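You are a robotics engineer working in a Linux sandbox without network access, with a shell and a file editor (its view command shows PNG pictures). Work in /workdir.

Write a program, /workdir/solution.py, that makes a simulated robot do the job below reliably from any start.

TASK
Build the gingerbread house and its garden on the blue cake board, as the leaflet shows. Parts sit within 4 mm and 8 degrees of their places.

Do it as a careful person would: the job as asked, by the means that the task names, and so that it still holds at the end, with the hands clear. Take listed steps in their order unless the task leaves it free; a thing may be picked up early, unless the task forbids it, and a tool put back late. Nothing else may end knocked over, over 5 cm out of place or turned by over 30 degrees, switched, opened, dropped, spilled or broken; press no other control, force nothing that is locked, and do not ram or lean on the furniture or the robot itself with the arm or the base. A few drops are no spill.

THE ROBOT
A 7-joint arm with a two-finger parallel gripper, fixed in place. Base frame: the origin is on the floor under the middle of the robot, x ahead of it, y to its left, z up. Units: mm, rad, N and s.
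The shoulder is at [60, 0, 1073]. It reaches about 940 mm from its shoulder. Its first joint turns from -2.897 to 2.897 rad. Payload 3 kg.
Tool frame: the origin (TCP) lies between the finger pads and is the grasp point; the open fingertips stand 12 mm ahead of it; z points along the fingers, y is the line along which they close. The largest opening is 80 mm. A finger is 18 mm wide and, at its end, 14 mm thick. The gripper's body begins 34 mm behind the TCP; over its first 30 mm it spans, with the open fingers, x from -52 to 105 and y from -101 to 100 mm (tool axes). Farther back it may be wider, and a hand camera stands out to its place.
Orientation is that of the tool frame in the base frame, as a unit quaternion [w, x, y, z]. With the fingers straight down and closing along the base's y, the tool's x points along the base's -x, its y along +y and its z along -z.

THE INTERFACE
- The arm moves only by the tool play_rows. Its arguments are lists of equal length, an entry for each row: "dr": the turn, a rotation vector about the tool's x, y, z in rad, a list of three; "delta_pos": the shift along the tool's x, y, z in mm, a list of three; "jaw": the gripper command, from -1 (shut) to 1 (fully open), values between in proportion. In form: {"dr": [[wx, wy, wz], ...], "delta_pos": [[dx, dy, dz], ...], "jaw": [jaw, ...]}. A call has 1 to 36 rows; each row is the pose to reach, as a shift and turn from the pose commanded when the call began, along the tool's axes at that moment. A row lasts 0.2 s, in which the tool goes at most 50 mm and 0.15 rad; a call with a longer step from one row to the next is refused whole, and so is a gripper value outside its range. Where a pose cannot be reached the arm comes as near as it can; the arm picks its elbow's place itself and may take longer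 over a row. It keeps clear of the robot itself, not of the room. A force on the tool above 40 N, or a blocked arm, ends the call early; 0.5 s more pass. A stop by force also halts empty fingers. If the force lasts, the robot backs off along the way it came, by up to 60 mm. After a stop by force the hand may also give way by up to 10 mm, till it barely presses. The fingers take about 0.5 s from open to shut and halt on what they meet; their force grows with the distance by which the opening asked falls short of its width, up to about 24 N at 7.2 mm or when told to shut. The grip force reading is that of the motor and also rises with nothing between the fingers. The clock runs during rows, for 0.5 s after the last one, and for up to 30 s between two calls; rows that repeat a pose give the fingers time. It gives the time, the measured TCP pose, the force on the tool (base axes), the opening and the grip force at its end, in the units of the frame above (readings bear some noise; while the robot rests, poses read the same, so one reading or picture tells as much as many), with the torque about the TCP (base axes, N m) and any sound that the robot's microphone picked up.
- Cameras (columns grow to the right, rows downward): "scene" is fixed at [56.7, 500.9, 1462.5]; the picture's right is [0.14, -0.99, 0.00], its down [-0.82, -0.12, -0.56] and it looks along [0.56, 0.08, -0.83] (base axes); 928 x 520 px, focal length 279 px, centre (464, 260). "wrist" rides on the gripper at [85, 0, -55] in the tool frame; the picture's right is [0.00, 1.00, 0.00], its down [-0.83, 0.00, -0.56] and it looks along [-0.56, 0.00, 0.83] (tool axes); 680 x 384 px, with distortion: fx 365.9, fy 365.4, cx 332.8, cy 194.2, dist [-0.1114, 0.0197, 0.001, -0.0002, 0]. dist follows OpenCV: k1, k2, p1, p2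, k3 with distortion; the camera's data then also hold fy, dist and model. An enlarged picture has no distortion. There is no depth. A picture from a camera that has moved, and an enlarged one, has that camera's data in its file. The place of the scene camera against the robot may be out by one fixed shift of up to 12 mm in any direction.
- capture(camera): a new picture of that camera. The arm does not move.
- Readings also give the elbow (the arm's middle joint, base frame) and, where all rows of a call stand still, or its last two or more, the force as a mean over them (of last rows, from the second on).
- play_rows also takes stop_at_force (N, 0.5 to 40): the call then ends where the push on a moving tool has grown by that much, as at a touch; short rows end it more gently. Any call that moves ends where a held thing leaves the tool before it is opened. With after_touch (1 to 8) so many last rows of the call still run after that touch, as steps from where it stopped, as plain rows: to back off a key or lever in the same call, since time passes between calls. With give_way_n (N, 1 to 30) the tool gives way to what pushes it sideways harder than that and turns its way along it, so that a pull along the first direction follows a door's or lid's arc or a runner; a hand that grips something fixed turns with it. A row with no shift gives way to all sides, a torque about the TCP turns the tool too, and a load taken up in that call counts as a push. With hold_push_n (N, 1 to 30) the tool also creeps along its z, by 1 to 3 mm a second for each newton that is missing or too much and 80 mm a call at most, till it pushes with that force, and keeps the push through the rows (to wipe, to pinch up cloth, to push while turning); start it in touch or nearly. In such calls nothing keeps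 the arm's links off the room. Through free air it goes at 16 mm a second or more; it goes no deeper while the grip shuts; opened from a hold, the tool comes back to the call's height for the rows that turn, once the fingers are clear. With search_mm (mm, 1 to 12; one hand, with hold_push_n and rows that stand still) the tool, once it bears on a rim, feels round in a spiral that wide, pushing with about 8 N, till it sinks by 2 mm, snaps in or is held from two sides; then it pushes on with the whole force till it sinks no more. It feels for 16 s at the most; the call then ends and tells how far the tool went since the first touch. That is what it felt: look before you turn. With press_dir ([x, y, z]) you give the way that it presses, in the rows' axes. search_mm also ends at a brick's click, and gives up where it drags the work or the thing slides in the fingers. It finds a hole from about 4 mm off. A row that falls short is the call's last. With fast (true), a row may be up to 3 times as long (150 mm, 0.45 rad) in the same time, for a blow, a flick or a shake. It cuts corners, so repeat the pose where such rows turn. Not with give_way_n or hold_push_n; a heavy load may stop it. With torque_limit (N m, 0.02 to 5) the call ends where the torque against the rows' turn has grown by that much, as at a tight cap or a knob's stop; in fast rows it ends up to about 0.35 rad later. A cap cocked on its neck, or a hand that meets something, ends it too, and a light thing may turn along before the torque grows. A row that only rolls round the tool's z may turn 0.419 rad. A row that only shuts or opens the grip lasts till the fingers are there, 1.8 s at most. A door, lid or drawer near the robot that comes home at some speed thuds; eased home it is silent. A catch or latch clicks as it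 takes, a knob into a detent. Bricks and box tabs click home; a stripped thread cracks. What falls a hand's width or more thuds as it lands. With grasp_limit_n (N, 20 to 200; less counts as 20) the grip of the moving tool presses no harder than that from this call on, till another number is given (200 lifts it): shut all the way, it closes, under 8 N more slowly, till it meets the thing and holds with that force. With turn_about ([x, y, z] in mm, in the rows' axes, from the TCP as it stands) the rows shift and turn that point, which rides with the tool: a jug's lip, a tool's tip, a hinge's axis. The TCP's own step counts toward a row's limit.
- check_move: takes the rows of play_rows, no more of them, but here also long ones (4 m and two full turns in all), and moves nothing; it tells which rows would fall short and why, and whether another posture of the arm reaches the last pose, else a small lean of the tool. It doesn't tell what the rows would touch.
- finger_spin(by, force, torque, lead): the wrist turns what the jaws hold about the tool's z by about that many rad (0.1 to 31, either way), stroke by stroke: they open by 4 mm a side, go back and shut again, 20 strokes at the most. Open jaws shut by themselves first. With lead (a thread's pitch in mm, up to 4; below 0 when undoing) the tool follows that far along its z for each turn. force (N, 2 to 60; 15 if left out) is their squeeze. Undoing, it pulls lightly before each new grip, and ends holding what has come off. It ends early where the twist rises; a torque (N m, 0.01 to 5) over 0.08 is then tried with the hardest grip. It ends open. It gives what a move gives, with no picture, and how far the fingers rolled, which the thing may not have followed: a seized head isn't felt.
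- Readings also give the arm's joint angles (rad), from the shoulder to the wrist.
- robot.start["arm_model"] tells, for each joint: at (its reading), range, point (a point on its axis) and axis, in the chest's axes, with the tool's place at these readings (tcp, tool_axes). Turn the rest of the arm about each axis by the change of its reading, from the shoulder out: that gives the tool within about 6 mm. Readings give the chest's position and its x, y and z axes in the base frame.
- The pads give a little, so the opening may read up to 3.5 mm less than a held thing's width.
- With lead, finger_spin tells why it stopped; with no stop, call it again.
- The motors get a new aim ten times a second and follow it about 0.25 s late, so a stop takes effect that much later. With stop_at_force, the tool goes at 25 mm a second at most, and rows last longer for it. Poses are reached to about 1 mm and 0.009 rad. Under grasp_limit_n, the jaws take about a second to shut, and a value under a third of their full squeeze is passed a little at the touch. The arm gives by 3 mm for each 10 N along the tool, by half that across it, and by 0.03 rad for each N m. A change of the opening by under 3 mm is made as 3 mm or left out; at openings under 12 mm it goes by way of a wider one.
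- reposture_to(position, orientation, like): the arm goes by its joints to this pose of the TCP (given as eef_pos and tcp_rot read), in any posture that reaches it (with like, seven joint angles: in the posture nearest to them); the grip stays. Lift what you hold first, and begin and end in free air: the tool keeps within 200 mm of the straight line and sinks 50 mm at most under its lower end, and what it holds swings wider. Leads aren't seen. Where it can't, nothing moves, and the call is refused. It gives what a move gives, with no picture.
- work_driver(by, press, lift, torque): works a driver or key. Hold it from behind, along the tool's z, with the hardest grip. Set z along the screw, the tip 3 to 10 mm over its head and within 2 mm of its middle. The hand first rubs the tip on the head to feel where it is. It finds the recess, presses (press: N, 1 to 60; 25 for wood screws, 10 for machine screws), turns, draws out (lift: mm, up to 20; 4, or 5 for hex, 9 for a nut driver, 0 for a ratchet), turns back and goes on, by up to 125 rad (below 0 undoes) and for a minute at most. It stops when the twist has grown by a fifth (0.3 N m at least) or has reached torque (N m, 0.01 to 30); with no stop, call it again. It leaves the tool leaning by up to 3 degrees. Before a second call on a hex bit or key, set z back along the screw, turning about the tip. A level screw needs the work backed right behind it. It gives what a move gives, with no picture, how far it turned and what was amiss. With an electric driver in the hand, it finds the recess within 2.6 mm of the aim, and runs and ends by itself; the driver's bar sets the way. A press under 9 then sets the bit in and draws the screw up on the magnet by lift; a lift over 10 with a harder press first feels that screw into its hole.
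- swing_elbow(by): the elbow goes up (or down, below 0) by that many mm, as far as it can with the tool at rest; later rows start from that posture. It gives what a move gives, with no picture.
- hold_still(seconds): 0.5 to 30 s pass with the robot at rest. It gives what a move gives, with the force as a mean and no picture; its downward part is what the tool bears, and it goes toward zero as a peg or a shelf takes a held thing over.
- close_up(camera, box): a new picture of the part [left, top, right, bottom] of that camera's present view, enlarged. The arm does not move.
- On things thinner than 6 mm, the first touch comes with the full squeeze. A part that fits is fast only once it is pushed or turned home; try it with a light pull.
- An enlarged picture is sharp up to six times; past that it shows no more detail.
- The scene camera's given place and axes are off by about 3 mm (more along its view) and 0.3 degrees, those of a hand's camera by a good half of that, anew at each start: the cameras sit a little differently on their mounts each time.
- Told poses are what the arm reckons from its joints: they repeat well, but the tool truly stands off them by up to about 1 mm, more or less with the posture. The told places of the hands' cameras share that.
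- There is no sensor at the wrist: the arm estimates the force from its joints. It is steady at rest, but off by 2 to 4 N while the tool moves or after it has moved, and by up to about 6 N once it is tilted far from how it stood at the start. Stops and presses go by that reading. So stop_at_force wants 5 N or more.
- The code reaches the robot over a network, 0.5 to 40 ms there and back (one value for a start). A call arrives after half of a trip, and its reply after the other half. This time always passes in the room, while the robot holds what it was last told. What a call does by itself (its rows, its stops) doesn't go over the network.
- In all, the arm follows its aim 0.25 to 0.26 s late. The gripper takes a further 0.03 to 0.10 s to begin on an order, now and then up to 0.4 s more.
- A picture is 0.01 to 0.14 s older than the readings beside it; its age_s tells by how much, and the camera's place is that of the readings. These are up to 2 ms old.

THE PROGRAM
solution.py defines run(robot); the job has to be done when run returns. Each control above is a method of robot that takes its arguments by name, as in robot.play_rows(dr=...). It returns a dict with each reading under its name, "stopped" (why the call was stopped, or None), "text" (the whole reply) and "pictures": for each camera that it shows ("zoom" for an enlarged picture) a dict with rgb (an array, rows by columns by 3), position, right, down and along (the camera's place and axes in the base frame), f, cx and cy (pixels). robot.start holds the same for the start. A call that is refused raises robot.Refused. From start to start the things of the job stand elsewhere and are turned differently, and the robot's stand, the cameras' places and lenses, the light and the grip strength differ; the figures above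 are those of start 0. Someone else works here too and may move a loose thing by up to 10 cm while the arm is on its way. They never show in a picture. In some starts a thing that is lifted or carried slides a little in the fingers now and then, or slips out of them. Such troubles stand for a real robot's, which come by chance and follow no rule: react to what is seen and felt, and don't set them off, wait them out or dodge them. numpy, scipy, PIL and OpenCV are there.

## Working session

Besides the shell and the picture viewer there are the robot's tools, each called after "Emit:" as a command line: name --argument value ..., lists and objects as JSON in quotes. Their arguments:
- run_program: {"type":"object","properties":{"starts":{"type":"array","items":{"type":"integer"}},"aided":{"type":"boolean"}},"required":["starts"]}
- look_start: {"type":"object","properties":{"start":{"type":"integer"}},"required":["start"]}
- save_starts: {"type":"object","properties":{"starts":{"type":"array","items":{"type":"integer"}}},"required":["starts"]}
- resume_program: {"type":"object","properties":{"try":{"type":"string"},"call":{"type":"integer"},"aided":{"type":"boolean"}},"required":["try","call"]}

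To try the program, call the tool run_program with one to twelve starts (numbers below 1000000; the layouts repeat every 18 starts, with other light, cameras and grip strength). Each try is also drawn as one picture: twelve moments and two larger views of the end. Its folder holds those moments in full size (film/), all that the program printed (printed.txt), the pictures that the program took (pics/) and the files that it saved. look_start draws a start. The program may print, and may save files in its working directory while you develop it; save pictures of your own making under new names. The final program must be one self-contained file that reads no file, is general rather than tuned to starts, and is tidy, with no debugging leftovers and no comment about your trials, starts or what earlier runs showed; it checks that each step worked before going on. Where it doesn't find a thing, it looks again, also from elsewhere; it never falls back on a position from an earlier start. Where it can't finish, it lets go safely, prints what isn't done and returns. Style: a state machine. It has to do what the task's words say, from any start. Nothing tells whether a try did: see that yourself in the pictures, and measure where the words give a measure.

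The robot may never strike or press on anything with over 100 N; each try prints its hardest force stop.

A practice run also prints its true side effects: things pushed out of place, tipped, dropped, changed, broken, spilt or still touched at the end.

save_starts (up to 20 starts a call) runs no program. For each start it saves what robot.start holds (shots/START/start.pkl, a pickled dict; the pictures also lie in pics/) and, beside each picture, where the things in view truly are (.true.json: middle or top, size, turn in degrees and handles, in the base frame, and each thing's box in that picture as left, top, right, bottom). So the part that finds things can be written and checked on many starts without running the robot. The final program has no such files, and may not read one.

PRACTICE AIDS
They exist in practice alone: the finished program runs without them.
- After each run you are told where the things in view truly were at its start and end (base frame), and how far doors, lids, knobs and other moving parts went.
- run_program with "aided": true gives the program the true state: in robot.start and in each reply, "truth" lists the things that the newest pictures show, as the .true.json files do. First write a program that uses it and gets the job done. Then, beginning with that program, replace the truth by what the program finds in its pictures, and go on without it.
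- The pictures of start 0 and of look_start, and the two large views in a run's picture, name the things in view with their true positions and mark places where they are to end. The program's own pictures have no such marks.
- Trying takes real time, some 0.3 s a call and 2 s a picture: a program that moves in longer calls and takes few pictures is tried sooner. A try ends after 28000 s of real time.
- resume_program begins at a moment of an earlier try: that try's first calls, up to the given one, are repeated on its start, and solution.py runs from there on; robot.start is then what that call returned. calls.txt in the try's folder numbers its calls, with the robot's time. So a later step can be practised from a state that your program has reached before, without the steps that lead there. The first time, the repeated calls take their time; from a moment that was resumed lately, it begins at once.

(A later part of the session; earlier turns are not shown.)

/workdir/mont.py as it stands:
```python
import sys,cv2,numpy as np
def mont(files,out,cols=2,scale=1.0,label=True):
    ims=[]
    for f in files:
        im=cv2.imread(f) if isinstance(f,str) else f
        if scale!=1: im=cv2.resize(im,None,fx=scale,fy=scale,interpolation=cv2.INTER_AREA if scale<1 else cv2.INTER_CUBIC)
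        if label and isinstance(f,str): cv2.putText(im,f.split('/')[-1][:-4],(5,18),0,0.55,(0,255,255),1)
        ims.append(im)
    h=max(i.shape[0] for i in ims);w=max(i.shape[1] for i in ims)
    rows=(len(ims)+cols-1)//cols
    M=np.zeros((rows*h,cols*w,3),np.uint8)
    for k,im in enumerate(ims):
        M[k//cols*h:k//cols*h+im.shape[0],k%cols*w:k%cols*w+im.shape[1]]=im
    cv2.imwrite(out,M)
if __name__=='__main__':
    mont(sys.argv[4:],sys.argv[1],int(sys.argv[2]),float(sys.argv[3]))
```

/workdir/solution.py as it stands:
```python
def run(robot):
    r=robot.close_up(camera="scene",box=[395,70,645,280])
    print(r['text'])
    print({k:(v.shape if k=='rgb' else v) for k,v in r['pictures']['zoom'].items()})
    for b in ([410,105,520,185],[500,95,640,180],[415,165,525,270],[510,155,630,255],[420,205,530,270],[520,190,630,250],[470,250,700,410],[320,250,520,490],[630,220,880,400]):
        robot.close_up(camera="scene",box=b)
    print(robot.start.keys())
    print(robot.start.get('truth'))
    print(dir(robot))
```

View /workdir/m.png

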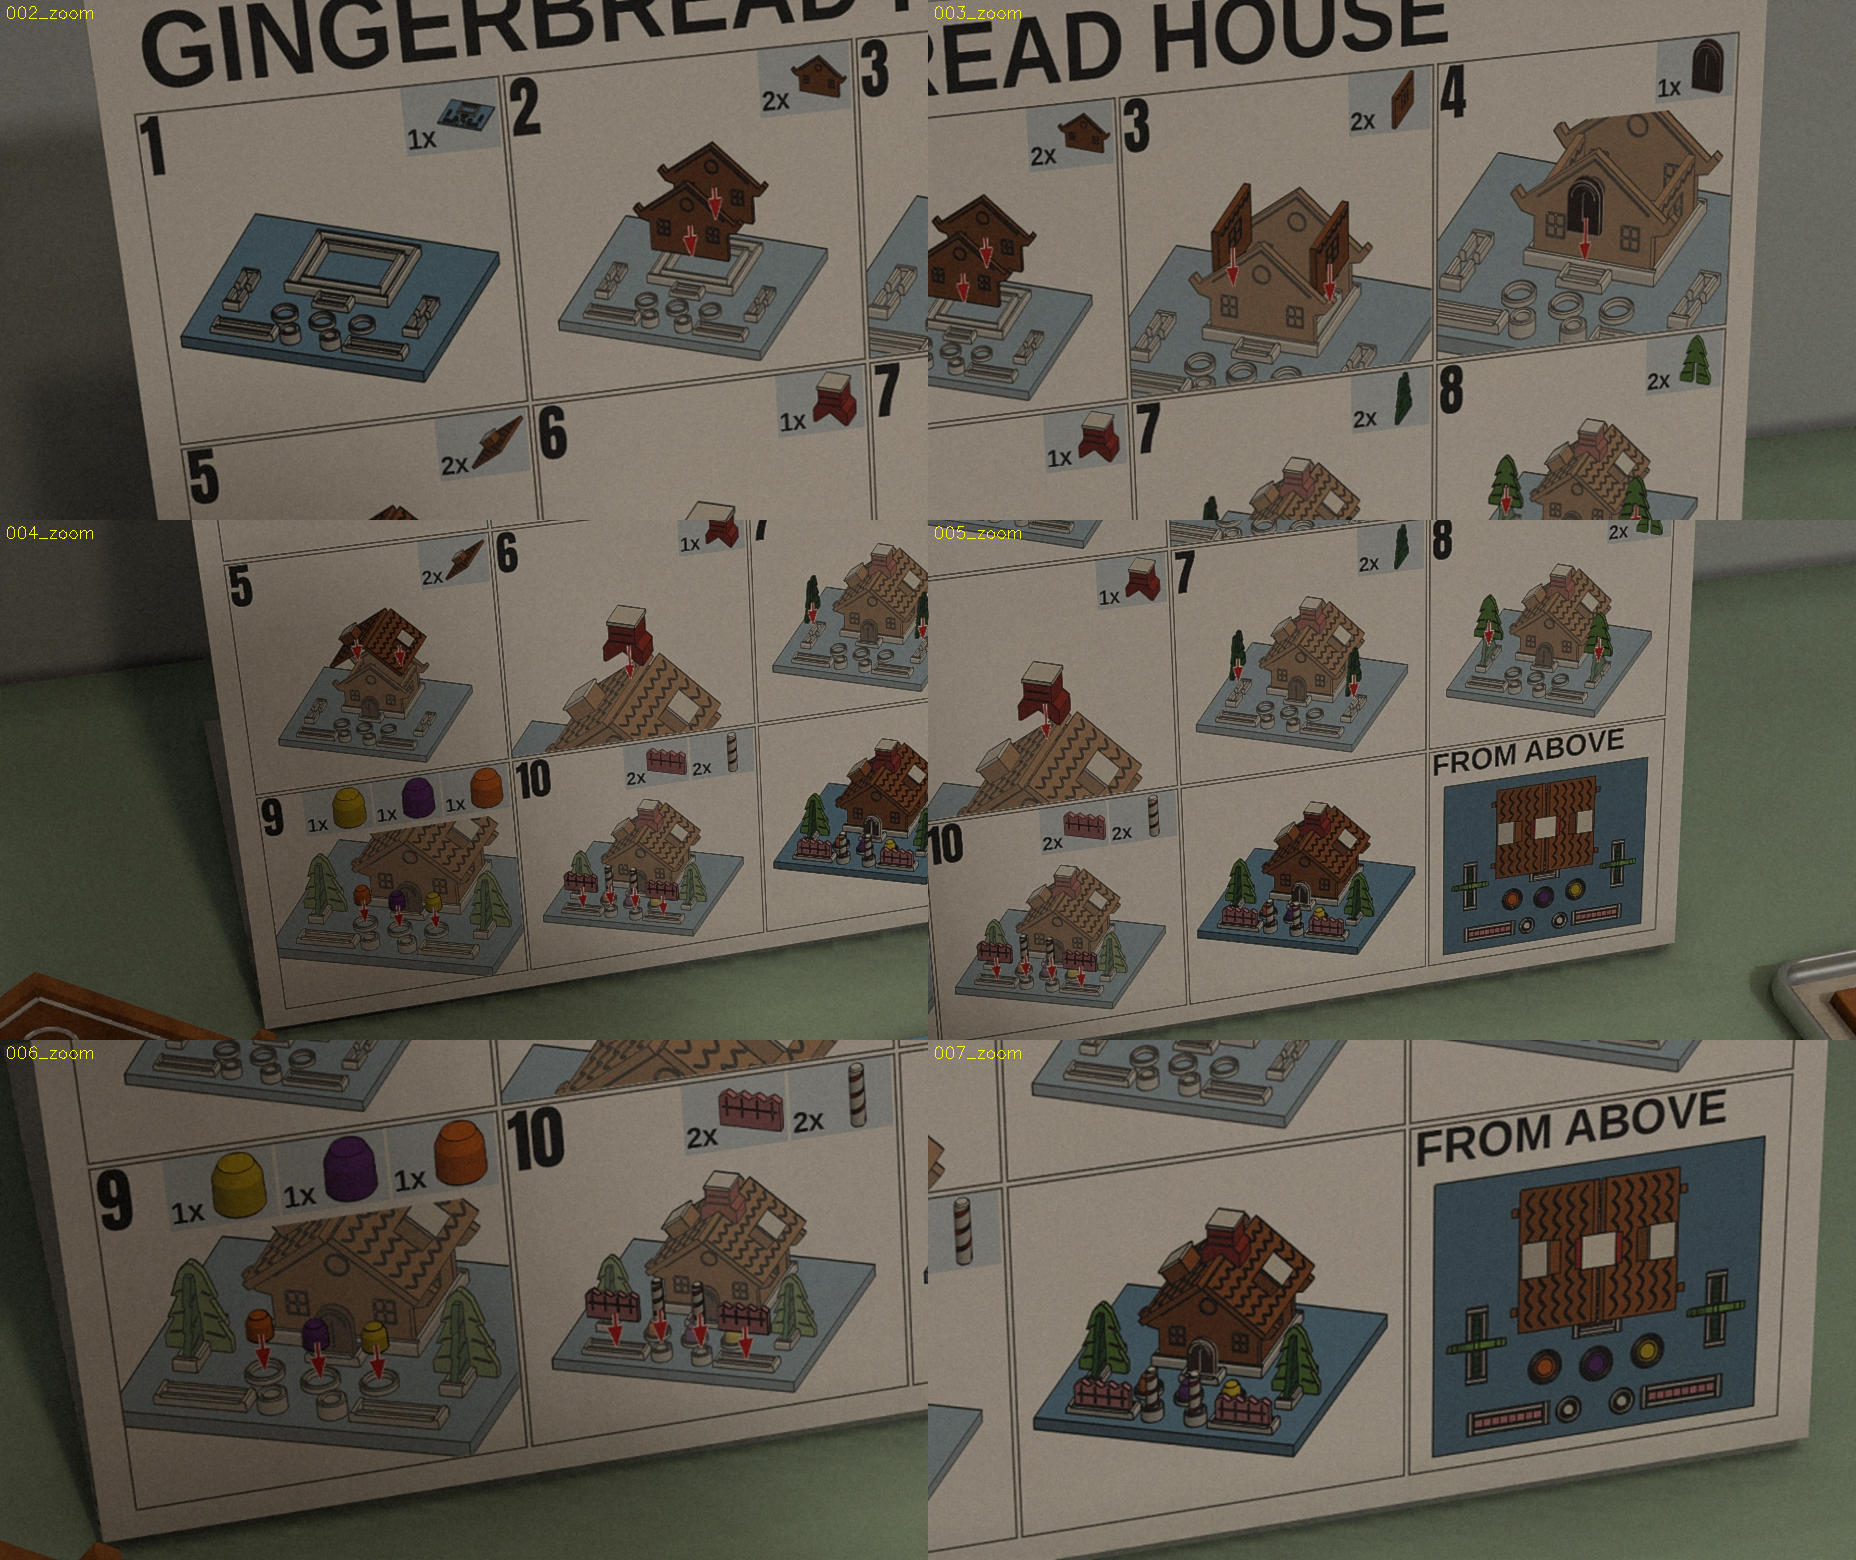

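View /workdir/m1.png

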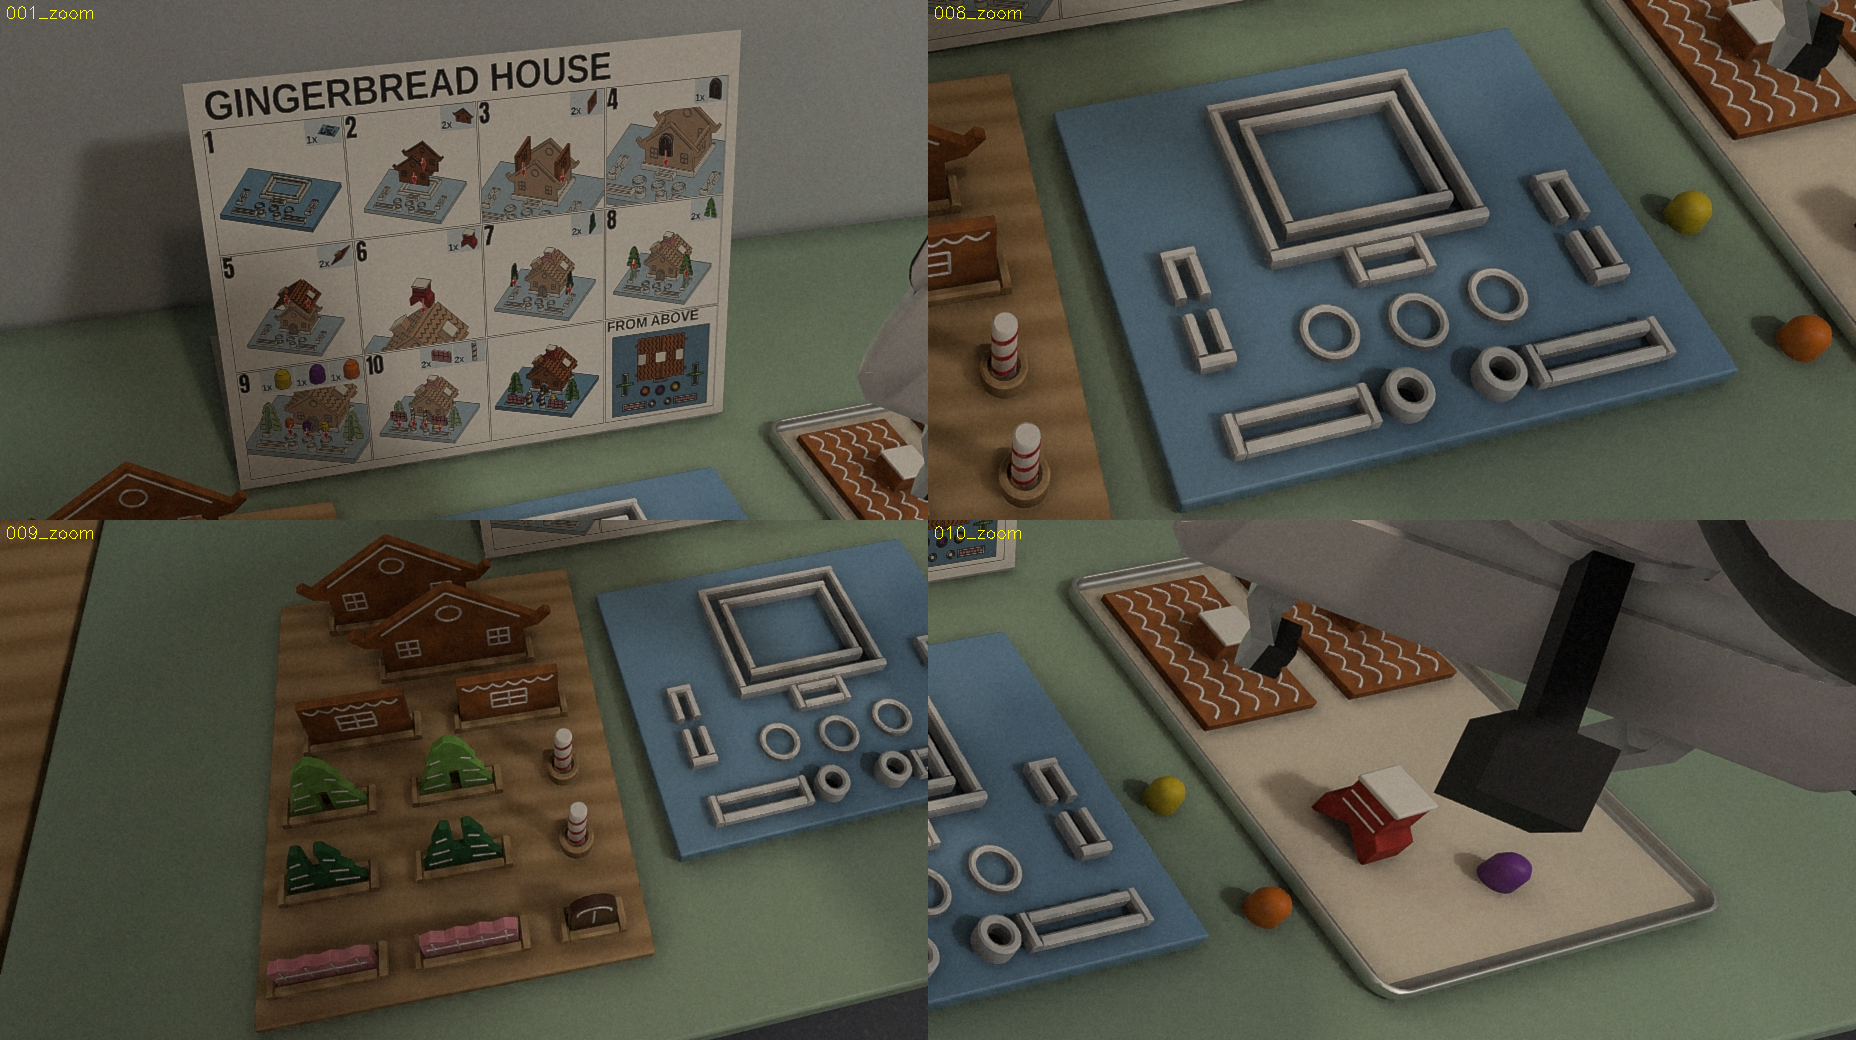

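```bash
mkdir -p /workdir/dev; cd /workdir; cat > dev/exlib.py <<'E'
import numpy as np, pickle, time
from scipy.spatial.transform import Rotation as Rot
def Rz(a): return Rot.from_rotvec([0,0,a]).as_matrix()
def Ry(a): return Rot.from_rotvec([0,a,0]).as_matrix()
def Rx(a): return Rot.from_rotvec([a,0,0]).as_matrix()
DOWN=np.diag([-1.,1,-1])
CAMP=np.array([85,0,-55.]); 
CA=np.arctan2(0.5637,0.8259)
def tool(yaw,tilt=0):
    # tilt>0: fingers point further along the viewing direction
    return Rz(yaw)@Ry(-tilt)@DOWN
class Arm:
    def __init__(s,robot):
        s.r=robot; s.last=robot.start; s.jaw=1.; s.log=[]
    @property
    def p(s): return np.array(s.last['eef_pos'],float)
    @property
    def R(s):
        w,x,y,z=s.last['tcp_rot']; return Rot.from_quat([x,y,z,w]).as_matrix()
    def move(s,p,R=None,jaw=None,step=35.,**kw):
        if R is None: R=s.R
        if jaw is not None: s.jaw=jaw
        d=s.R.T@(np.array(p)-s.p); w=Rot.from_matrix(s.R.T@R).as_rotvec()
        n=int(max(2,np.ceil(np.linalg.norm(d)/step),np.ceil(np.linalg.norm(w)/0.13)))
        f=np.r_[np.arange(1,n+1)/n,1]
        t=time.time()
        s.last=s.r.play_rows(dr=[list(w*a) for a in f],delta_pos=[list(d*a) for a in f],jaw=[s.jaw]*len(f),**kw)
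        print('move',np.round(p,1),'err',np.round(s.p-p,1),np.round(Rot.from_matrix(s.R@R.T).as_rotvec(),3),'stop',s.last['stopped'],'q',s.last['joint angles'],'F',s.last['force'],'w',s.last['width'],s.last['grasp_force'],'t',s.last['time_s'],'pics',list(s.last.get('pictures',{}) or {}),'real %.1f'%(time.time()-t))
        return s.last
    def view(s,target,yaw,pitch,dist):
        R=tool(yaw,pitch-CA)
        along=R@np.array([-np.sin(CA),0,np.cos(CA)])
        p=np.array(target)-along*dist-R@CAMP
        s.move(p,R)
    def zoom(s,box,cam='wrist',tag=''):
        t=time.time()
        r=s.r.close_up(camera=cam,box=[int(b) for b in box]); z=r['pictures']['zoom']
        s.log.append(dict(z,tag=tag,cam=cam,p=s.p,R=s.R,q=s.last['joint angles']))
        print('zoom',len(s.log)-1,tag,box,z['rgb'].shape,z['f'],z['cx'],z['cy'],'real %.1f'%(time.time()-t)); return z
    def shot(s,cam='wrist',tag=''):
        r=s.r.capture(camera=cam); z=r['pictures'][cam]
        s.log.append(dict(z,tag=tag,cam=cam,p=s.p,R=s.R,q=s.last['joint angles'])); print('shot',len(s.log)-1,tag); return z
    def zoom_at(s,pic,pt,mm,cam='wrist',tag=''):
        d=np.array(pt)-pic['position']; z=d@pic['along']
        u=pic['cx']+pic['f']*(d@pic['right'])/z; v=pic['cy']+pic['f']*(d@pic['down'])/z
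        h=pic['f']*mm/z/2; H,W=pic['rgb'].shape[:2]
        return s.zoom([max(0,u-h*W/H),max(0,v-h),min(W,u+h*W/H),min(H,v+h)],cam,tag)
    def save(s): pickle.dump(s.log,open('log.pkl','wb'))
def thing(truth,name): return [t for t in truth if t['name']==name]
def loc(t,xyz):
    return np.array(t['centre'])+Rz(np.radians(t['yaw']))@np.array(xyz,float)
E
cat > dev/ex1.py <<'E'
def run(robot):
    a=Arm(robot); T=robot.start['truth']
    b=thing(T,'cake board')[0]; by=np.radians(b['yaw'])
    c=loc(b,[0,0,-4])
    for k,(yaw,pitch,dist) in enumerate([(by+np.pi/2,0,330),(by+np.pi/2,0.7,330),(by,0.7,330),(by-0.9,0.6,330),(by+np.pi/2,0.1,330),(by+np.pi,0.6,330)]):
        if k==4:
            a.view(c,yaw,pitch,dist); continue
        a.view(c,yaw,pitch,dist)
        if k==0: print(a.last['text'],a.last.keys())
        s=a.shot(tag='board%d'%k)
        a.zoom([0,0,680,384],tag='boardfull%d'%k)
        for xy in ((0,45),(-90,-55),(90,-55),(0,-60)):
            a.zoom_at(s,loc(b,[xy[0],xy[1],0]),125 if xy[1]>0 else 100,tag='board%d'%k)
    a.save()
E
cat dev/exlib.py dev/ex1.py > solution.py
```

```text
(no output)
```

Emit:
run_program --starts '[4]' --aided true

```text
start 4: the program ran to its end; ended at 19 s after 36 calls; force stops 0; side effects: none; picture: runs/003_start4/film.png
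truly, at the start (base frame, mm): cake board middle [397.0, 374.0, 754.0], turned -44.0 degrees; gingerbread gable middle [260.0, 662.0, 802.0], turned -49.0 degrees; gingerbread wall middle [170.0, 685.0, 779.0], turned -49.0 degrees; gingerbread roof middle [647.0, 283.0, 757.0], turned -43.0 degrees; dark tree biscuit middle [74.0, 634.0, 785.0], turned -49.0 degrees; pale tree biscuit middle [114.0, 668.0, 789.0], turned -49.0 degrees; fence wafer middle [34.0, 599.0, 767.0], turned -49.0 degrees; candy stick middle [185.0, 507.0, 778.0], turned -49.0 degrees; gingerbread gable middle [274.0, 727.0, 802.0], turned -49.0 degrees; gingerbread wall middle [244.0, 600.0, 779.0], turned -49.0 degrees; gingerbread roof middle [727.0, 208.0, 757.0], turned -43.0 degrees; dark tree biscuit middle [133.0, 566.0, 785.0], turned -49.0 degrees; pale tree biscuit middle [173.0, 600.0, 789.0], turned -49.0 degrees; fence wafer middle [93.0, 531.0, 767.0], turned -49.0 degrees; candy stick middle [225.0, 541.0, 778.0], turned -49.0 degrees; chocolate door middle [144.0, 472.0, 773.0], turned -49.0 degrees
truly, at the end (base frame, mm): cake board middle [397.0, 374.0, 754.0], turned -44.0 degrees; gingerbread gable middle [260.0, 662.0, 802.0], turned -49.0 degrees; gingerbread wall middle [170.0, 685.0, 779.0], turned -49.0 degrees; gingerbread roof middle [647.0, 283.0, 757.0], turned -43.0 degrees; dark tree biscuit middle [74.0, 634.0, 785.0], turned -49.0 degrees; pale tree biscuit middle [114.0, 668.0, 789.0], turned -49.0 degrees; fence wafer middle [34.0, 599.0, 767.0], turned -49.0 degrees; candy stick middle [185.0, 507.0, 778.0], turned -49.0 degrees; gingerbread gable middle [274.0, 727.0, 802.0], turned -49.0 degrees; gingerbread wall middle [244.0, 600.0, 779.0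], turned -49.0 degrees; gingerbread roof middle [727.0, 208.0, 757.0], turned -43.0 degrees; dark tree biscuit middle [133.0, 566.0, 785.0], turned -49.0 degrees; pale tree biscuit middle [173.0, 600.0, 789.0], turned -49.0 degrees; fence wafer middle [93.0, 531.0, 767.0], turned -49.0 degrees; candy stick middle [225.0, 541.0, 778.0], turned -49.0 degrees; chocolate door middle [144.0, 472.0, 773.0], turned -49.0 degrees
np.float64(364.05173239828605), np.float64(308.541665964413)] (385, 680, 3) 1436.6 553.6 -74.0 real 0.4
zoom 17 board2 [np.float64(166.36443280129913), np.float64(140.47837504475456), np.float64(364.24752066913675), np.float64(252.22411878188638)] (385, 680, 3) 1222.8 573.7 186.5 real 0.4
move [406.8 474.8 967.5] err [-0.4 -0.2 -0.3] [ 0.007  0.005 -0.   ] stop None q [2.114, 0.745, -1.34, 1.986, 0.833, 1.119, 2.073] F [-1.6, -0.5, 0.0] w 80.0 0.1 t 10.5 pics [] real 1.7
shot 18 board3
zoom 19 boardfull3 [0, 0, 680, 384] (385, 680, 3) 320.4 331.2 195.6 real 0.4
zoom 20 board3 [np.float64(235.3403779749674), np.float64(89.86251326773157), np.float64(499.5308676481234), np.float64(239.05243684786672)] (385, 680, 3) 908.5 250.0 270.7 real 0.4
zoom 21 board3 [np.float64(112.60390884351925), np.float64(129.237048443023), np.float64(315.475827507927), np.float64(243.80001427704156)] (385, 680, 3) 1166.4 736.7 220.4 real 0.4
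zoom 22 board3 [np.float64(283.615127370734), np.float64(229.1682475734476), np.float64(453.4268626037834), np.float64(325.06193335211077)] (385, 680, 3) 1416.1 199.0 -135.3 real 0.4
zoom 23 board3 [np.float64(203.2577810827533), np.float64(187.06231215600332), np.float64(386.98245480993575), np.float64(290.8127161431181)] (385, 680, 3) 1335.7 483.9 27.0 real 0.5
move [407.7 385.1 989.4] err [ 0.2 -0.4  0.3] [-0.002 -0.008  0.002] stop None q [1.637, 0.454, -0.915, 1.831, 0.291, 1.541, -0.206] F [-2.8, 1.5, -0.5] w 80.0 0.0 t 15.4 pics [] real 3.0
move [469.8 303.7 967.5] err [-0.5 -0.1 -0.3] [0.005 0.003 0.002] stop None q [1.496, 0.042, -0.86, 2.327, 0.054, 0.787, -1.778] F [-2.0, -0.6, -2.3] w 80.0 0.0 t 18.7 pics [] real 2.2
shot 24 board5
zoom 25 boardfull5 [0, 0, 680, 384] (385, 680, 3) 320.4 331.2 195.6 real 0.5
zoom 26 board5 [np.float64(157.84873784932608), np.float64(125.54871174383132), np.float64(406.40460992662895), np.float64(265.9096747992494)] (385, 680, 3) 974.2 482.8 190.5 real 0.4
zoom 27 board5 [np.float64(299.8900370657784), np.float64(219.30395539948364), np.float64(471.84914216728225), np.float64(316.4102735744505)] (385, 680, 3) 1401.5 133.0 -95.4 real 0.4
zoom 28 board5 [np.float64(288.22497726287617), np.float64(31.163672827729542), np.float64(524.0777213340133), np.float64(164.35110477378345)] (385, 680, 3) 986.5 129.2 466.6 real 0.4
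zoom 29 board5 [np.float64(300.5863236075367), np.float64(139.99156307530797), np.float64(499.48980226431064), np.float64(252.31352749325083)] (385, 680, 3) 1211.9 111.9 188.3 real 0.4
```

```bash
cd /workdir; ls runs/ runs/003*; cat runs/003*/printed.txt | cut -c1-330
```

```text
runs/:
002_start15
003_start4

runs/003_start4:
calls.txt
film
film.png
log.pkl
pics
printed.txt
solution.py
move [424.2 402.2 986.7] err [-0.6  0.2  0.1] [0.001 0.004 0.001] stop None q [0.731, 0.449, 0.117, 1.634, -0.021, 1.662, 0.052] F [-2.1, 0.3, -0.5] w 80.0 0.1 t 2.4 pics [] real 1.5
time_s: 2.4
eef_pos: [423.6, 402.4, 986.8]
tcp_rot: [-0.273, -0.374, 0.879, -0.114]
force: [-2.1, 0.3, -0.5]
torque: [-0.13, -0.14, 0.12]
width: 80.0
grasp_force: 0.1
joint angles: [0.731, 0.449, 0.117, 1.634, -0.021, 1.662, 0.052]
elbow: [210.9, 148.1, 1321.7]
joints allow a turn about the tool's z of: [2.094, -4.363]
chest position: [0.0, -0.2, 1072.9]
chest axes: [[1.0, 0.0001, 0.0], [-0.0001, 1.0, 0.0], [0.0, 0.0, 1.0]] dict_keys(['stopped', 'text', 'time_s', 'eef_pos', 'tcp_rot', 'force', 'torque', 'width', 'grasp_force', 'joint angles', 'elbow', "joints allow a turn about the tool's z of", 'chest position', 'chest axes', 'truth', 'pictures'])
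shot 0 board0
zoom 1 boardfull0 [0, 0, 680, 384] (385, 680, 3) 320.4 331.2 195.6 real 0.4
zoom 2 board0 [np.float64(207.41410676869964), np.float64(176.16951373641223), np.float64(455.9555028568785), np.float64(316.5223021156191)] (385, 680, 3) 978.5 345.0 50.0 real 0.4
zoom 3 board0 [np.float64(333.52448633568315), np.float64(78.25401033835101), np.float64(532.0919018672216), np.float64(190.38619793263155)] (385, 680, 3) 1192.7 -0.7 398.4 real 0.3
zoom 4 board0 [np.float64(131.4783833199507), np.float64(77.7780159599337), np.float64(330.24487079981634), np.float64(190.02262065444606)] (385, 680, 3) 1183.1 686.5 398.5 real 0.4
zoom 5 board0 [np.float64(232.5662270174103), np.float64(72.41162286158031), np.float64(431.22482518643125), np.float64(184.59530182761563)] (385, 680, 3) 1223.1 344.3 418.6 real 0.4
move [311.9 285.9 956.3] err [ 0.2 -1.  -0.2] [-0.003 -0.002 -0.003] stop None q [0.73, -0.367, 0.133, 2.819, 0.07, 0.586, 0.0] F [-0.4, 1.0, -0.7] w 80.0 0.1 t 4.4 pics [] real 1.2
shot 6 board1
zoom 7 boardfull1 [0, 0, 680, 384] (385, 680, 3) 320.4 331.2 195.6 real 0.4
zoom 8 board1 [np.float64(220.69189156222524), np.float64(169.02476810318473), np.float64(448.1054002351574), np.float64(297.4465141773111)] (385, 680, 3) 1070.5 336.1 76.3 real 0.3
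zoom 9 board1 [np.float64(336.32454739474673), np.float64(83.1376724500844), np.float64(558.703875044702), np.float64(208.71658688770623)] (385, 680, 3) 1058.9 -9.4 342.2 real 0.4
zoom 10 board1 [np.float64(110.85581053342888), np.float64(83.26538225355932), np.float64(332.65425404176256), np.float64(208.51626799944188)] (385, 680, 3) 1061.5 682.1 342.5 real 0.3
zoom 11 board1 [np.float64(222.20898094683298), np.float64(77.11221550173153), np.float64(446.7759266896653), np.float64(203.92649074474272)] (385, 680, 3) 1085.4 336.0 357.5 real 0.4
move [308.9 459.1 956.3] err [0.  0.8 0.3] [-0.006 -0.002  0.002] stop None q [0.599, 0.108, 0.503, 2.26, -0.209, 0.829, 2.012] F [-1.8, -1.7, -0.7] w 80.0 0.1 t 7.9 pics [] real 2.0
shot 12 board2
zoom 13 boardfull2 [0, 0, 680, 384] (385, 680, 3) 320.4 331.2 195.6 real 0.5
zoom 14 board2 [np.float64(258.9905341041113), np.float64(126.75493222960371), np.float64(506.2646967248276), np.float64(266.39210641542)] (385, 680, 3) 975.5 202.5 187.7 real 0.5
zoom 15 board2 [np.float64(137.4076605287072), np.float64(35.617323671118), np.float64(378.12063922006257), np.float64(171.54935869682453)] (385, 680, 3) 968.0 552.4 446.3 real 0.4
zoom 16 board2 [np.float64(196.06377924176775), np.float64(213.6778806524968), np.float64(364.05173239828605), np.float64(308.541665964413)] (385, 680, 3) 1436.6 553.6 -74.0 real 0.4
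zoom 17 board2 [np.float64(166.36443280129913), np.float64(140.47837504475456), np.float64(364.24752066913675), np.float64(252.22411878188638)] (385, 680, 3) 1222.8 573.7 186.5 real 0.4
move [406.8 474.8 967.5] err [-0.4 -0.2 -0.3] [ 0.007  0.005 -0.   ] stop None q [2.114, 0.745, -1.34, 1.986, 0.833, 1.119, 2.073] F [-1.6, -0.5, 0.0] w 80.0 0.1 t 10.5 pics [] real 1.7
shot 18 board3
zoom 19 boardfull3 [0, 0, 680, 384] (385, 680, 3) 320.4 331.2 195.6 real 0.4
zoom 20 board3 [np.float64(235.3403779749674), np.float64(89.86251326773157), np.float64(499.5308676481234), np.float64(239.05243684786672)] (385, 680, 3) 908.5 250.0 270.7 real 0.4
zoom 21 board3 [np.float64(112.60390884351925), np.float64(129.237048443023), np.float64(315.475827507927), np.float64(243.80001427704156)] (385, 680, 3) 1166.4 736.7 220.4 real 0.4
zoom 22 board3 [np.float64(283.615127370734), np.float64(229.1682475734476), np.float64(453.4268626037834), np.float64(325.06193335211077)] (385, 680, 3) 1416.1 199.0 -135.3 real 0.4
zoom 23 board3 [np.float64(203.2577810827533), np.float64(187.06231215600332), np.float64(386.98245480993575), np.float64(290.8127161431181)] (385, 680, 3) 1335.7 483.9 27.0 real 0.5
move [407.7 385.1 989.4] err [ 0.2 -0.4  0.3] [-0.002 -0.008  0.002] stop None q [1.637, 0.454, -0.915, 1.831, 0.291, 1.541, -0.206] F [-2.8, 1.5, -0.5] w 80.0 0.0 t 15.4 pics [] real 3.0
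move [469.8 303.7 967.5] err [-0.5 -0.1 -0.3] [0.005 0.003 0.002] stop None q [1.496, 0.042, -0.86, 2.327, 0.054, 0.787, -1.778] F [-2.0, -0.6, -2.3] w 80.0 0.0 t 18.7 pics [] real 2.2
shot 24 board5
zoom 25 boardfull5 [0, 0, 680, 384] (385, 680, 3) 320.4 331.2 195.6 real 0.5
zoom 26 board5 [np.float64(157.84873784932608), np.float64(125.54871174383132), np.float64(406.40460992662895), np.float64(265.9096747992494)] (385, 680, 3) 974.2 482.8 190.5 real 0.4
zoom 27 board5 [np.float64(299.8900370657784), np.float64(219.30395539948364), np.float64(471.84914216728225), np.float64(316.4102735744505)] (385, 680, 3) 1401.5 133.0 -95.4 real 0.4
zoom 28 board5 [np.float64(288.22497726287617), np.float64(31.163672827729542), np.float64(524.0777213340133), np.float64(164.35110477378345)] (385, 680, 3) 986.5 129.2 466.6 real 0.4
zoom 29 board5 [np.float64(300.5863236075367), np.float64(139.99156307530797), np.float64(499.48980226431064), np.float64(252.31352749325083)] (385, 680, 3) 1211.9 111.9 188.3 real 0.4
```

```bash
cd /workdir; cat > dev/show.py <<'E'
import sys,pickle,cv2,numpy as np
sys.path.insert(0,'/workdir')
from mont import mont
L=pickle.load(open(sys.argv[1]+'/log.pkl','rb'))
ims=[]
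for i in sys.argv[4:]:
    im=L[int(i)]['rgb'][:,:,::-1].copy(); cv2.putText(im,i+' '+str(L[int(i)].get('tag','')),(5,18),0,0.55,(0,255,255),1); ims.append(im)
mont(ims,'/workdir/m.png',int(sys.argv[2]),float(sys.argv[3]))
E
python3 dev/show.py runs/003_start4 3 1 1 2 3 7 8 9 14 15 17 26 27 29
```

```text
(no output)
```

View /workdir/m.png

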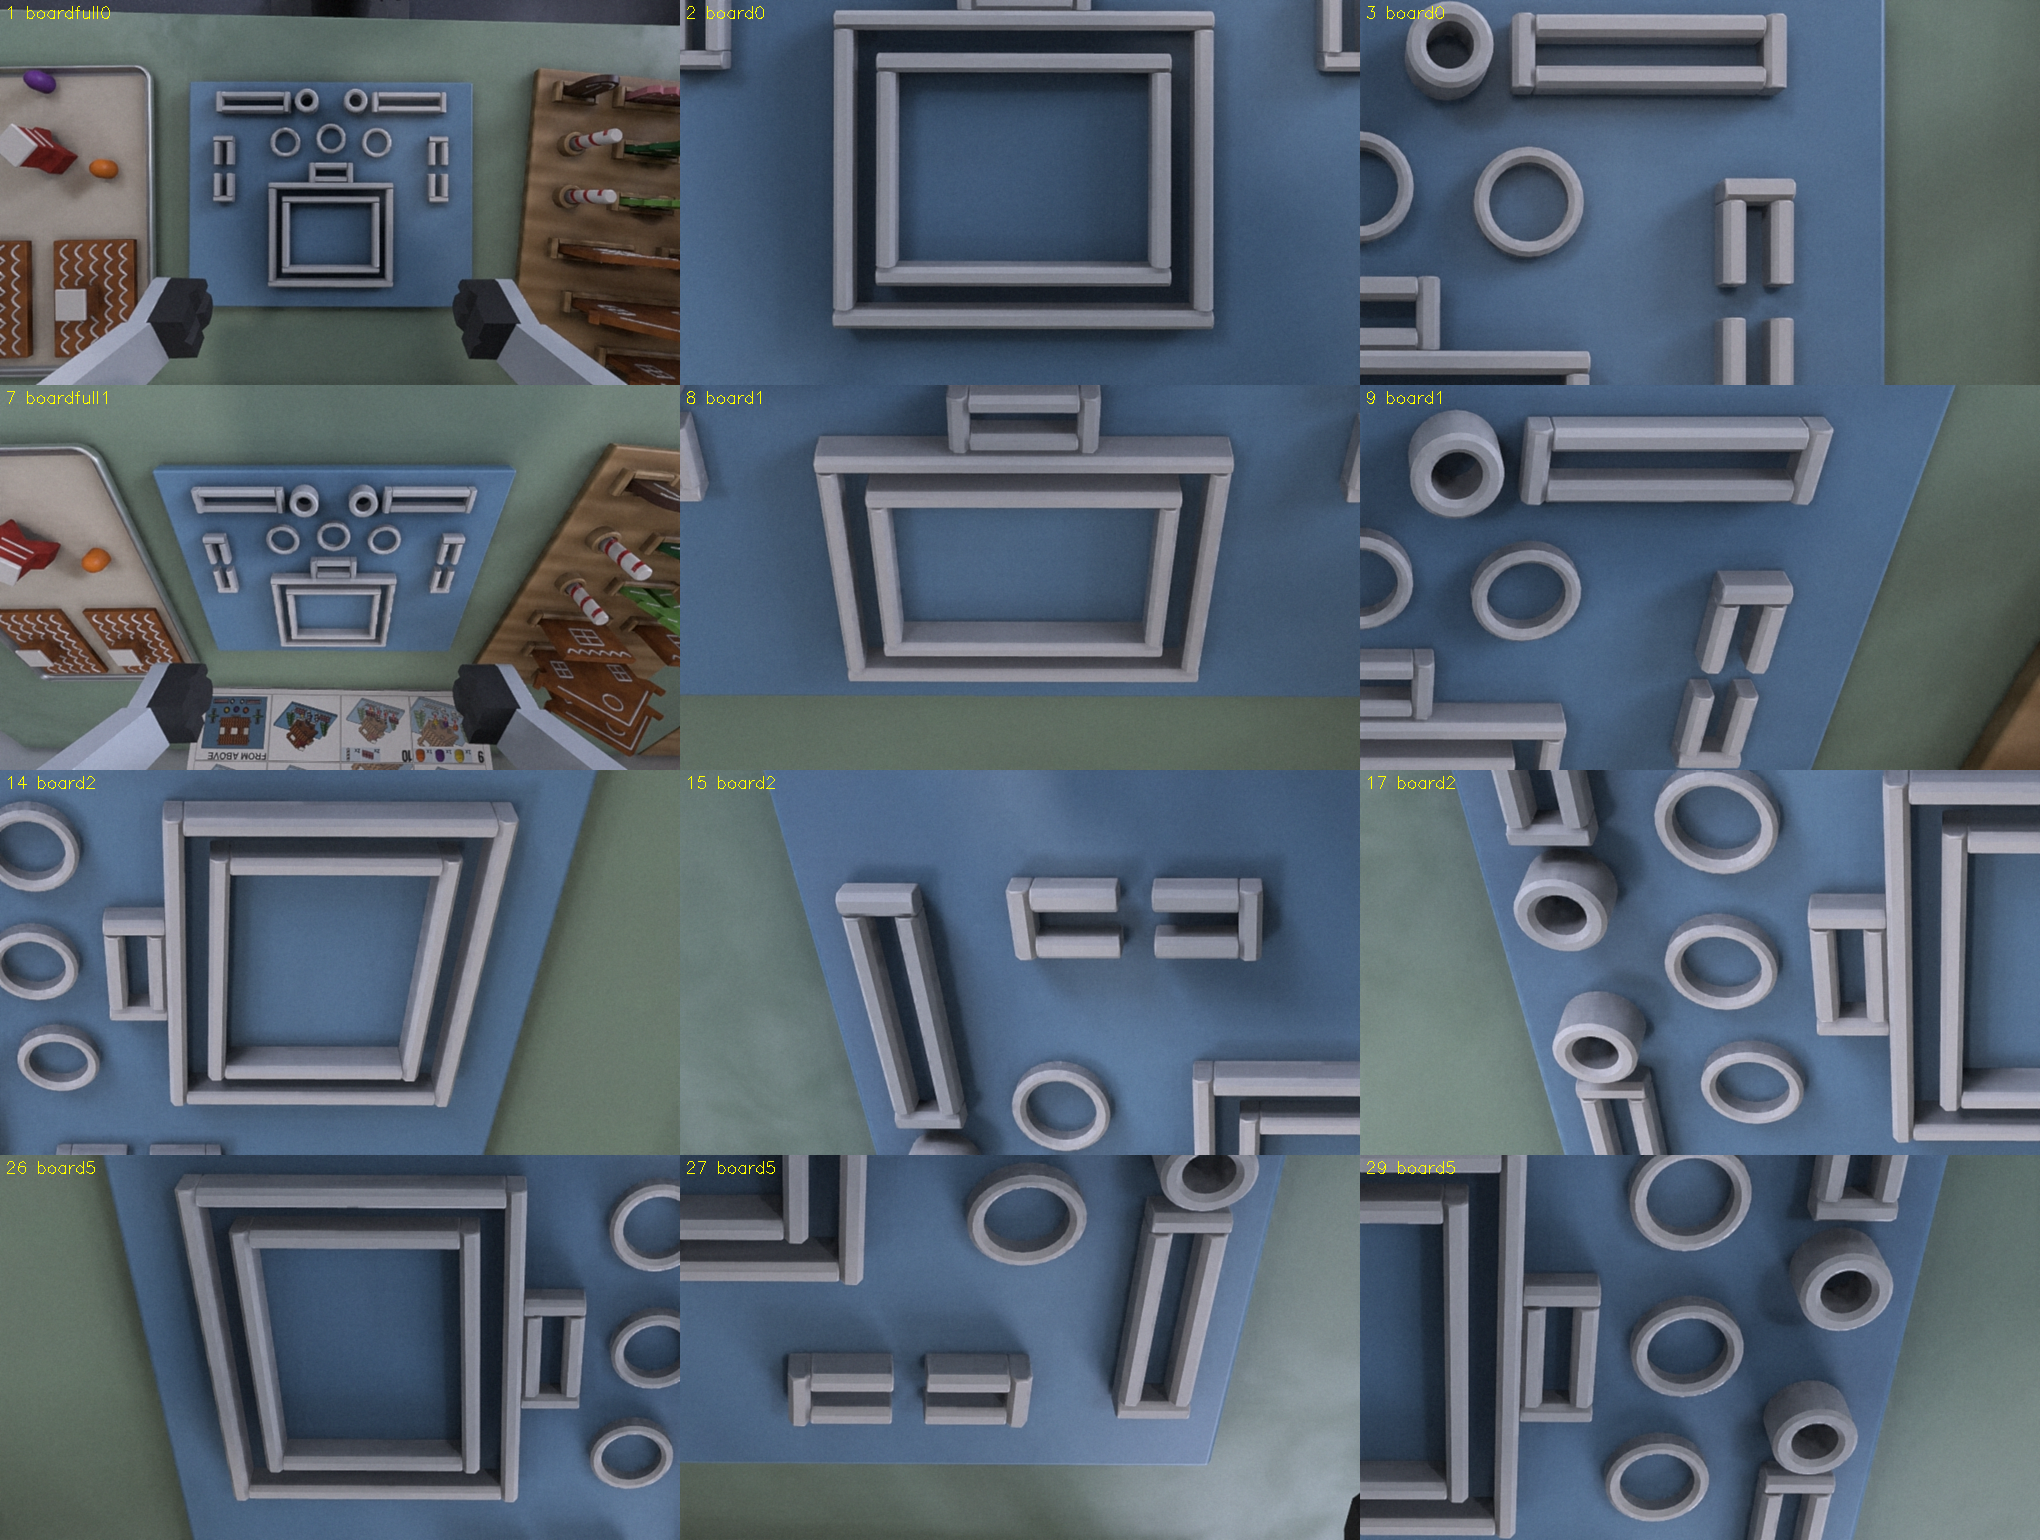

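```bash
cd /workdir; sed -i "s/        print('zoom',len.*/        return z/; s/; print('shot',len(s.log)-1,tag)//" dev/exlib.py
cat > dev/ex2.py <<'E'
def run(robot):
    a=Arm(robot); T=robot.start['truth']
    d=thing(T,'chocolate door')[0]; ry=np.radians(d['yaw'])
    c=loc(d,[-90,140,0])
    names=['gingerbread gable','gingerbread wall','dark tree biscuit','pale tree biscuit','fence wafer','candy stick','chocolate door']
    for k,(yaw,pitch,dist) in enumerate([(ry+np.pi/2,0.0,380),(ry+np.pi/2,0.85,380),(ry+np.pi,0.75,380)]):
        a.view(c,yaw,pitch,dist)
        s=a.shot(tag='rack%d'%k)
        a.zoom([0,0,680,384],tag='rackfull%d'%k)
        for n in names:
            t=thing(T,n)[-1 if n!='gingerbread gable' else 0]
            a.zoom_at(s,t['centre'],max(t['size'][2]*1.25,60),tag=n+str(k))
    r=thing(T,'gingerbread roof')[0]; ty=np.radians(r['yaw'])
    c=loc(r,[50,-70,0])
    a.view(loc(r,[-150,-70,0]),ty+np.pi/2,0.3,380)
    for k,(yaw,pitch,dist) in enumerate([(ty+np.pi/2,0.1,330),(ty+np.pi/2,0.8,330),(ty,0.8,330)]):
        a.view(c,yaw,pitch,dist)
        s=a.shot(tag='tray%d'%k)
        a.zoom([0,0,680,384],tag='trayfull%d'%k)
        a.zoom_at(s,r['centre'],130,tag='roof')
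        for p in ([45,-175,10],[-10,-150,0],[85,-185,0],[30,-240,0]):
            a.zoom_at(s,loc(r,p),90,tag='loose')
    a.save()
E
cat dev/exlib.py dev/ex2.py > solution.py
```

```text
(no output)
```

Emit:
run_program --starts '[4]' --aided true

```text
start 4: the program ran to its end; ended at 21 s after 55 calls; force stops 0; side effects: none; picture: runs/004_start4/film.png
truly, at the start (base frame, mm): cake board middle [397.0, 374.0, 754.0], turned -44.0 degrees; gingerbread gable middle [260.0, 662.0, 802.0], turned -49.0 degrees; gingerbread wall middle [170.0, 685.0, 779.0], turned -49.0 degrees; gingerbread roof middle [647.0, 283.0, 757.0], turned -43.0 degrees; dark tree biscuit middle [74.0, 634.0, 785.0], turned -49.0 degrees; pale tree biscuit middle [114.0, 668.0, 789.0], turned -49.0 degrees; fence wafer middle [34.0, 599.0, 767.0], turned -49.0 degrees; candy stick middle [185.0, 507.0, 778.0], turned -49.0 degrees; gingerbread gable middle [274.0, 727.0, 802.0], turned -49.0 degrees; gingerbread wall middle [244.0, 600.0, 779.0], turned -49.0 degrees; gingerbread roof middle [727.0, 208.0, 757.0], turned -43.0 degrees; dark tree biscuit middle [133.0, 566.0, 785.0], turned -49.0 degrees; pale tree biscuit middle [173.0, 600.0, 789.0], turned -49.0 degrees; fence wafer middle [93.0, 531.0, 767.0], turned -49.0 degrees; candy stick middle [225.0, 541.0, 778.0], turned -49.0 degrees; chocolate door middle [144.0, 472.0, 773.0], turned -49.0 degrees
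truly, at the end (base frame, mm): cake board middle [397.0, 374.0, 754.0], turned -44.0 degrees; gingerbread gable middle [260.0, 662.0, 802.0], turned -49.0 degrees; gingerbread wall middle [170.0, 685.0, 779.0], turned -49.0 degrees; gingerbread roof middle [647.0, 283.0, 757.0], turned -43.0 degrees; dark tree biscuit middle [74.0, 634.0, 785.0], turned -49.0 degrees; pale tree biscuit middle [114.0, 668.0, 789.0], turned -49.0 degrees; fence wafer middle [34.0, 599.0, 767.0], turned -49.0 degrees; candy stick middle [185.0, 507.0, 778.0], turned -49.0 degrees; gingerbread gable middle [274.0, 727.0, 802.0], turned -49.0 degrees; gingerbread wall middle [244.0, 600.0, 779.0], turned -49.0 degrees; gingerbread roof middle [727.0, 208.0, 757.0], turned -43.0 degrees; dark tree biscuit middle [133.0, 566.0, 785.0], turned -49.0 degrees; pale tree biscuit middle [173.0, 600.0, 789.0], turned -49.0 degrees; fence wafer middle [93.0, 531.0, 767.0], turned -49.0 degrees; candy stick middle [225.0, 541.0, 778.0], turned -49.0 degrees; chocolate door middle [144.0, 472.0, 773.0], turned -49.0 degrees
move [ 220.2  657.5 1059.7] err [ 2.5 -5.4 -0.3] [ 0.005 -0.011 -0.008] stop None q [1.115, 1.031, 0.347, 0.506, 0.059, 2.112, 0.684] F [-1.2, 1.6, 0.1] w 80.0 0.1 t 3.5 pics [] real 2.3
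move [ 47.6 507.5 991.6] err [-0.8 -0.7  1. ] [-0.     0.007  0.002] stop None q [1.107, -0.087, 0.525, 2.424, -0.248, 0.653, 1.105] F [-0.8, -1.2, -1.4] w 80.0 0.1 t 6.4 pics [] real 1.7
move [ 300.   506.  1009.5] err [-0.2 -0.4  0.3] [-0.    -0.004 -0.001] stop None q [0.948, 0.077, 0.15, 2.157, 0.166, 0.855, -1.295] F [-2.3, 0.6, -0.5] w 80.0 0.1 t 10.0 pics [] real 2.3
move [ 457.3  299.5 1042.4] err [-0.1 -1.1  0.2] [-0.004 -0.001 -0.002] stop None q [0.719, 0.051, -0.058, 2.039, -0.047, 1.349, -0.138] F [-1.5, -0.8, -1.8] w 80.0 0.1 t 13.3 pics [] real 1.9
move [646.3 209.  996.4] err [-0.4  0.1 -0.6] [0.001 0.002 0.003] stop None q [0.565, 0.607, -0.213, 1.368, -0.093, 1.628, -0.445] F [-2.4, 1.2, -0.6] w 80.0 0.1 t 15.5 pics [] real 1.5
move [538.7  93.5 950. ] err [0.  1.3 0.2] [ 0.002 -0.005  0.001] stop None q [0.44, -0.051, -0.258, 2.527, 0.223, 0.506, -0.827] F [-0.2, 0.4, -0.9] w 80.0 0.0 t 17.6 pics [] real 1.3
move [531.6 294.9 950. ] err [ 0.4 -0.2  0.2] [-0.007  0.003 -0.006] stop None q [0.642, 0.171, -0.044, 2.197, -0.283, 0.756, 1.559] F [-0.8, -1.3, -1.0] w 80.0 0.1 t 21.1 pics [] real 2.1
```

```bash
cd /workdir; python3 dev/show.py runs/004_start4 3 1 1 10 19 2 11 12 13 14 15 16 17 26
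```

```text
(no output)
```

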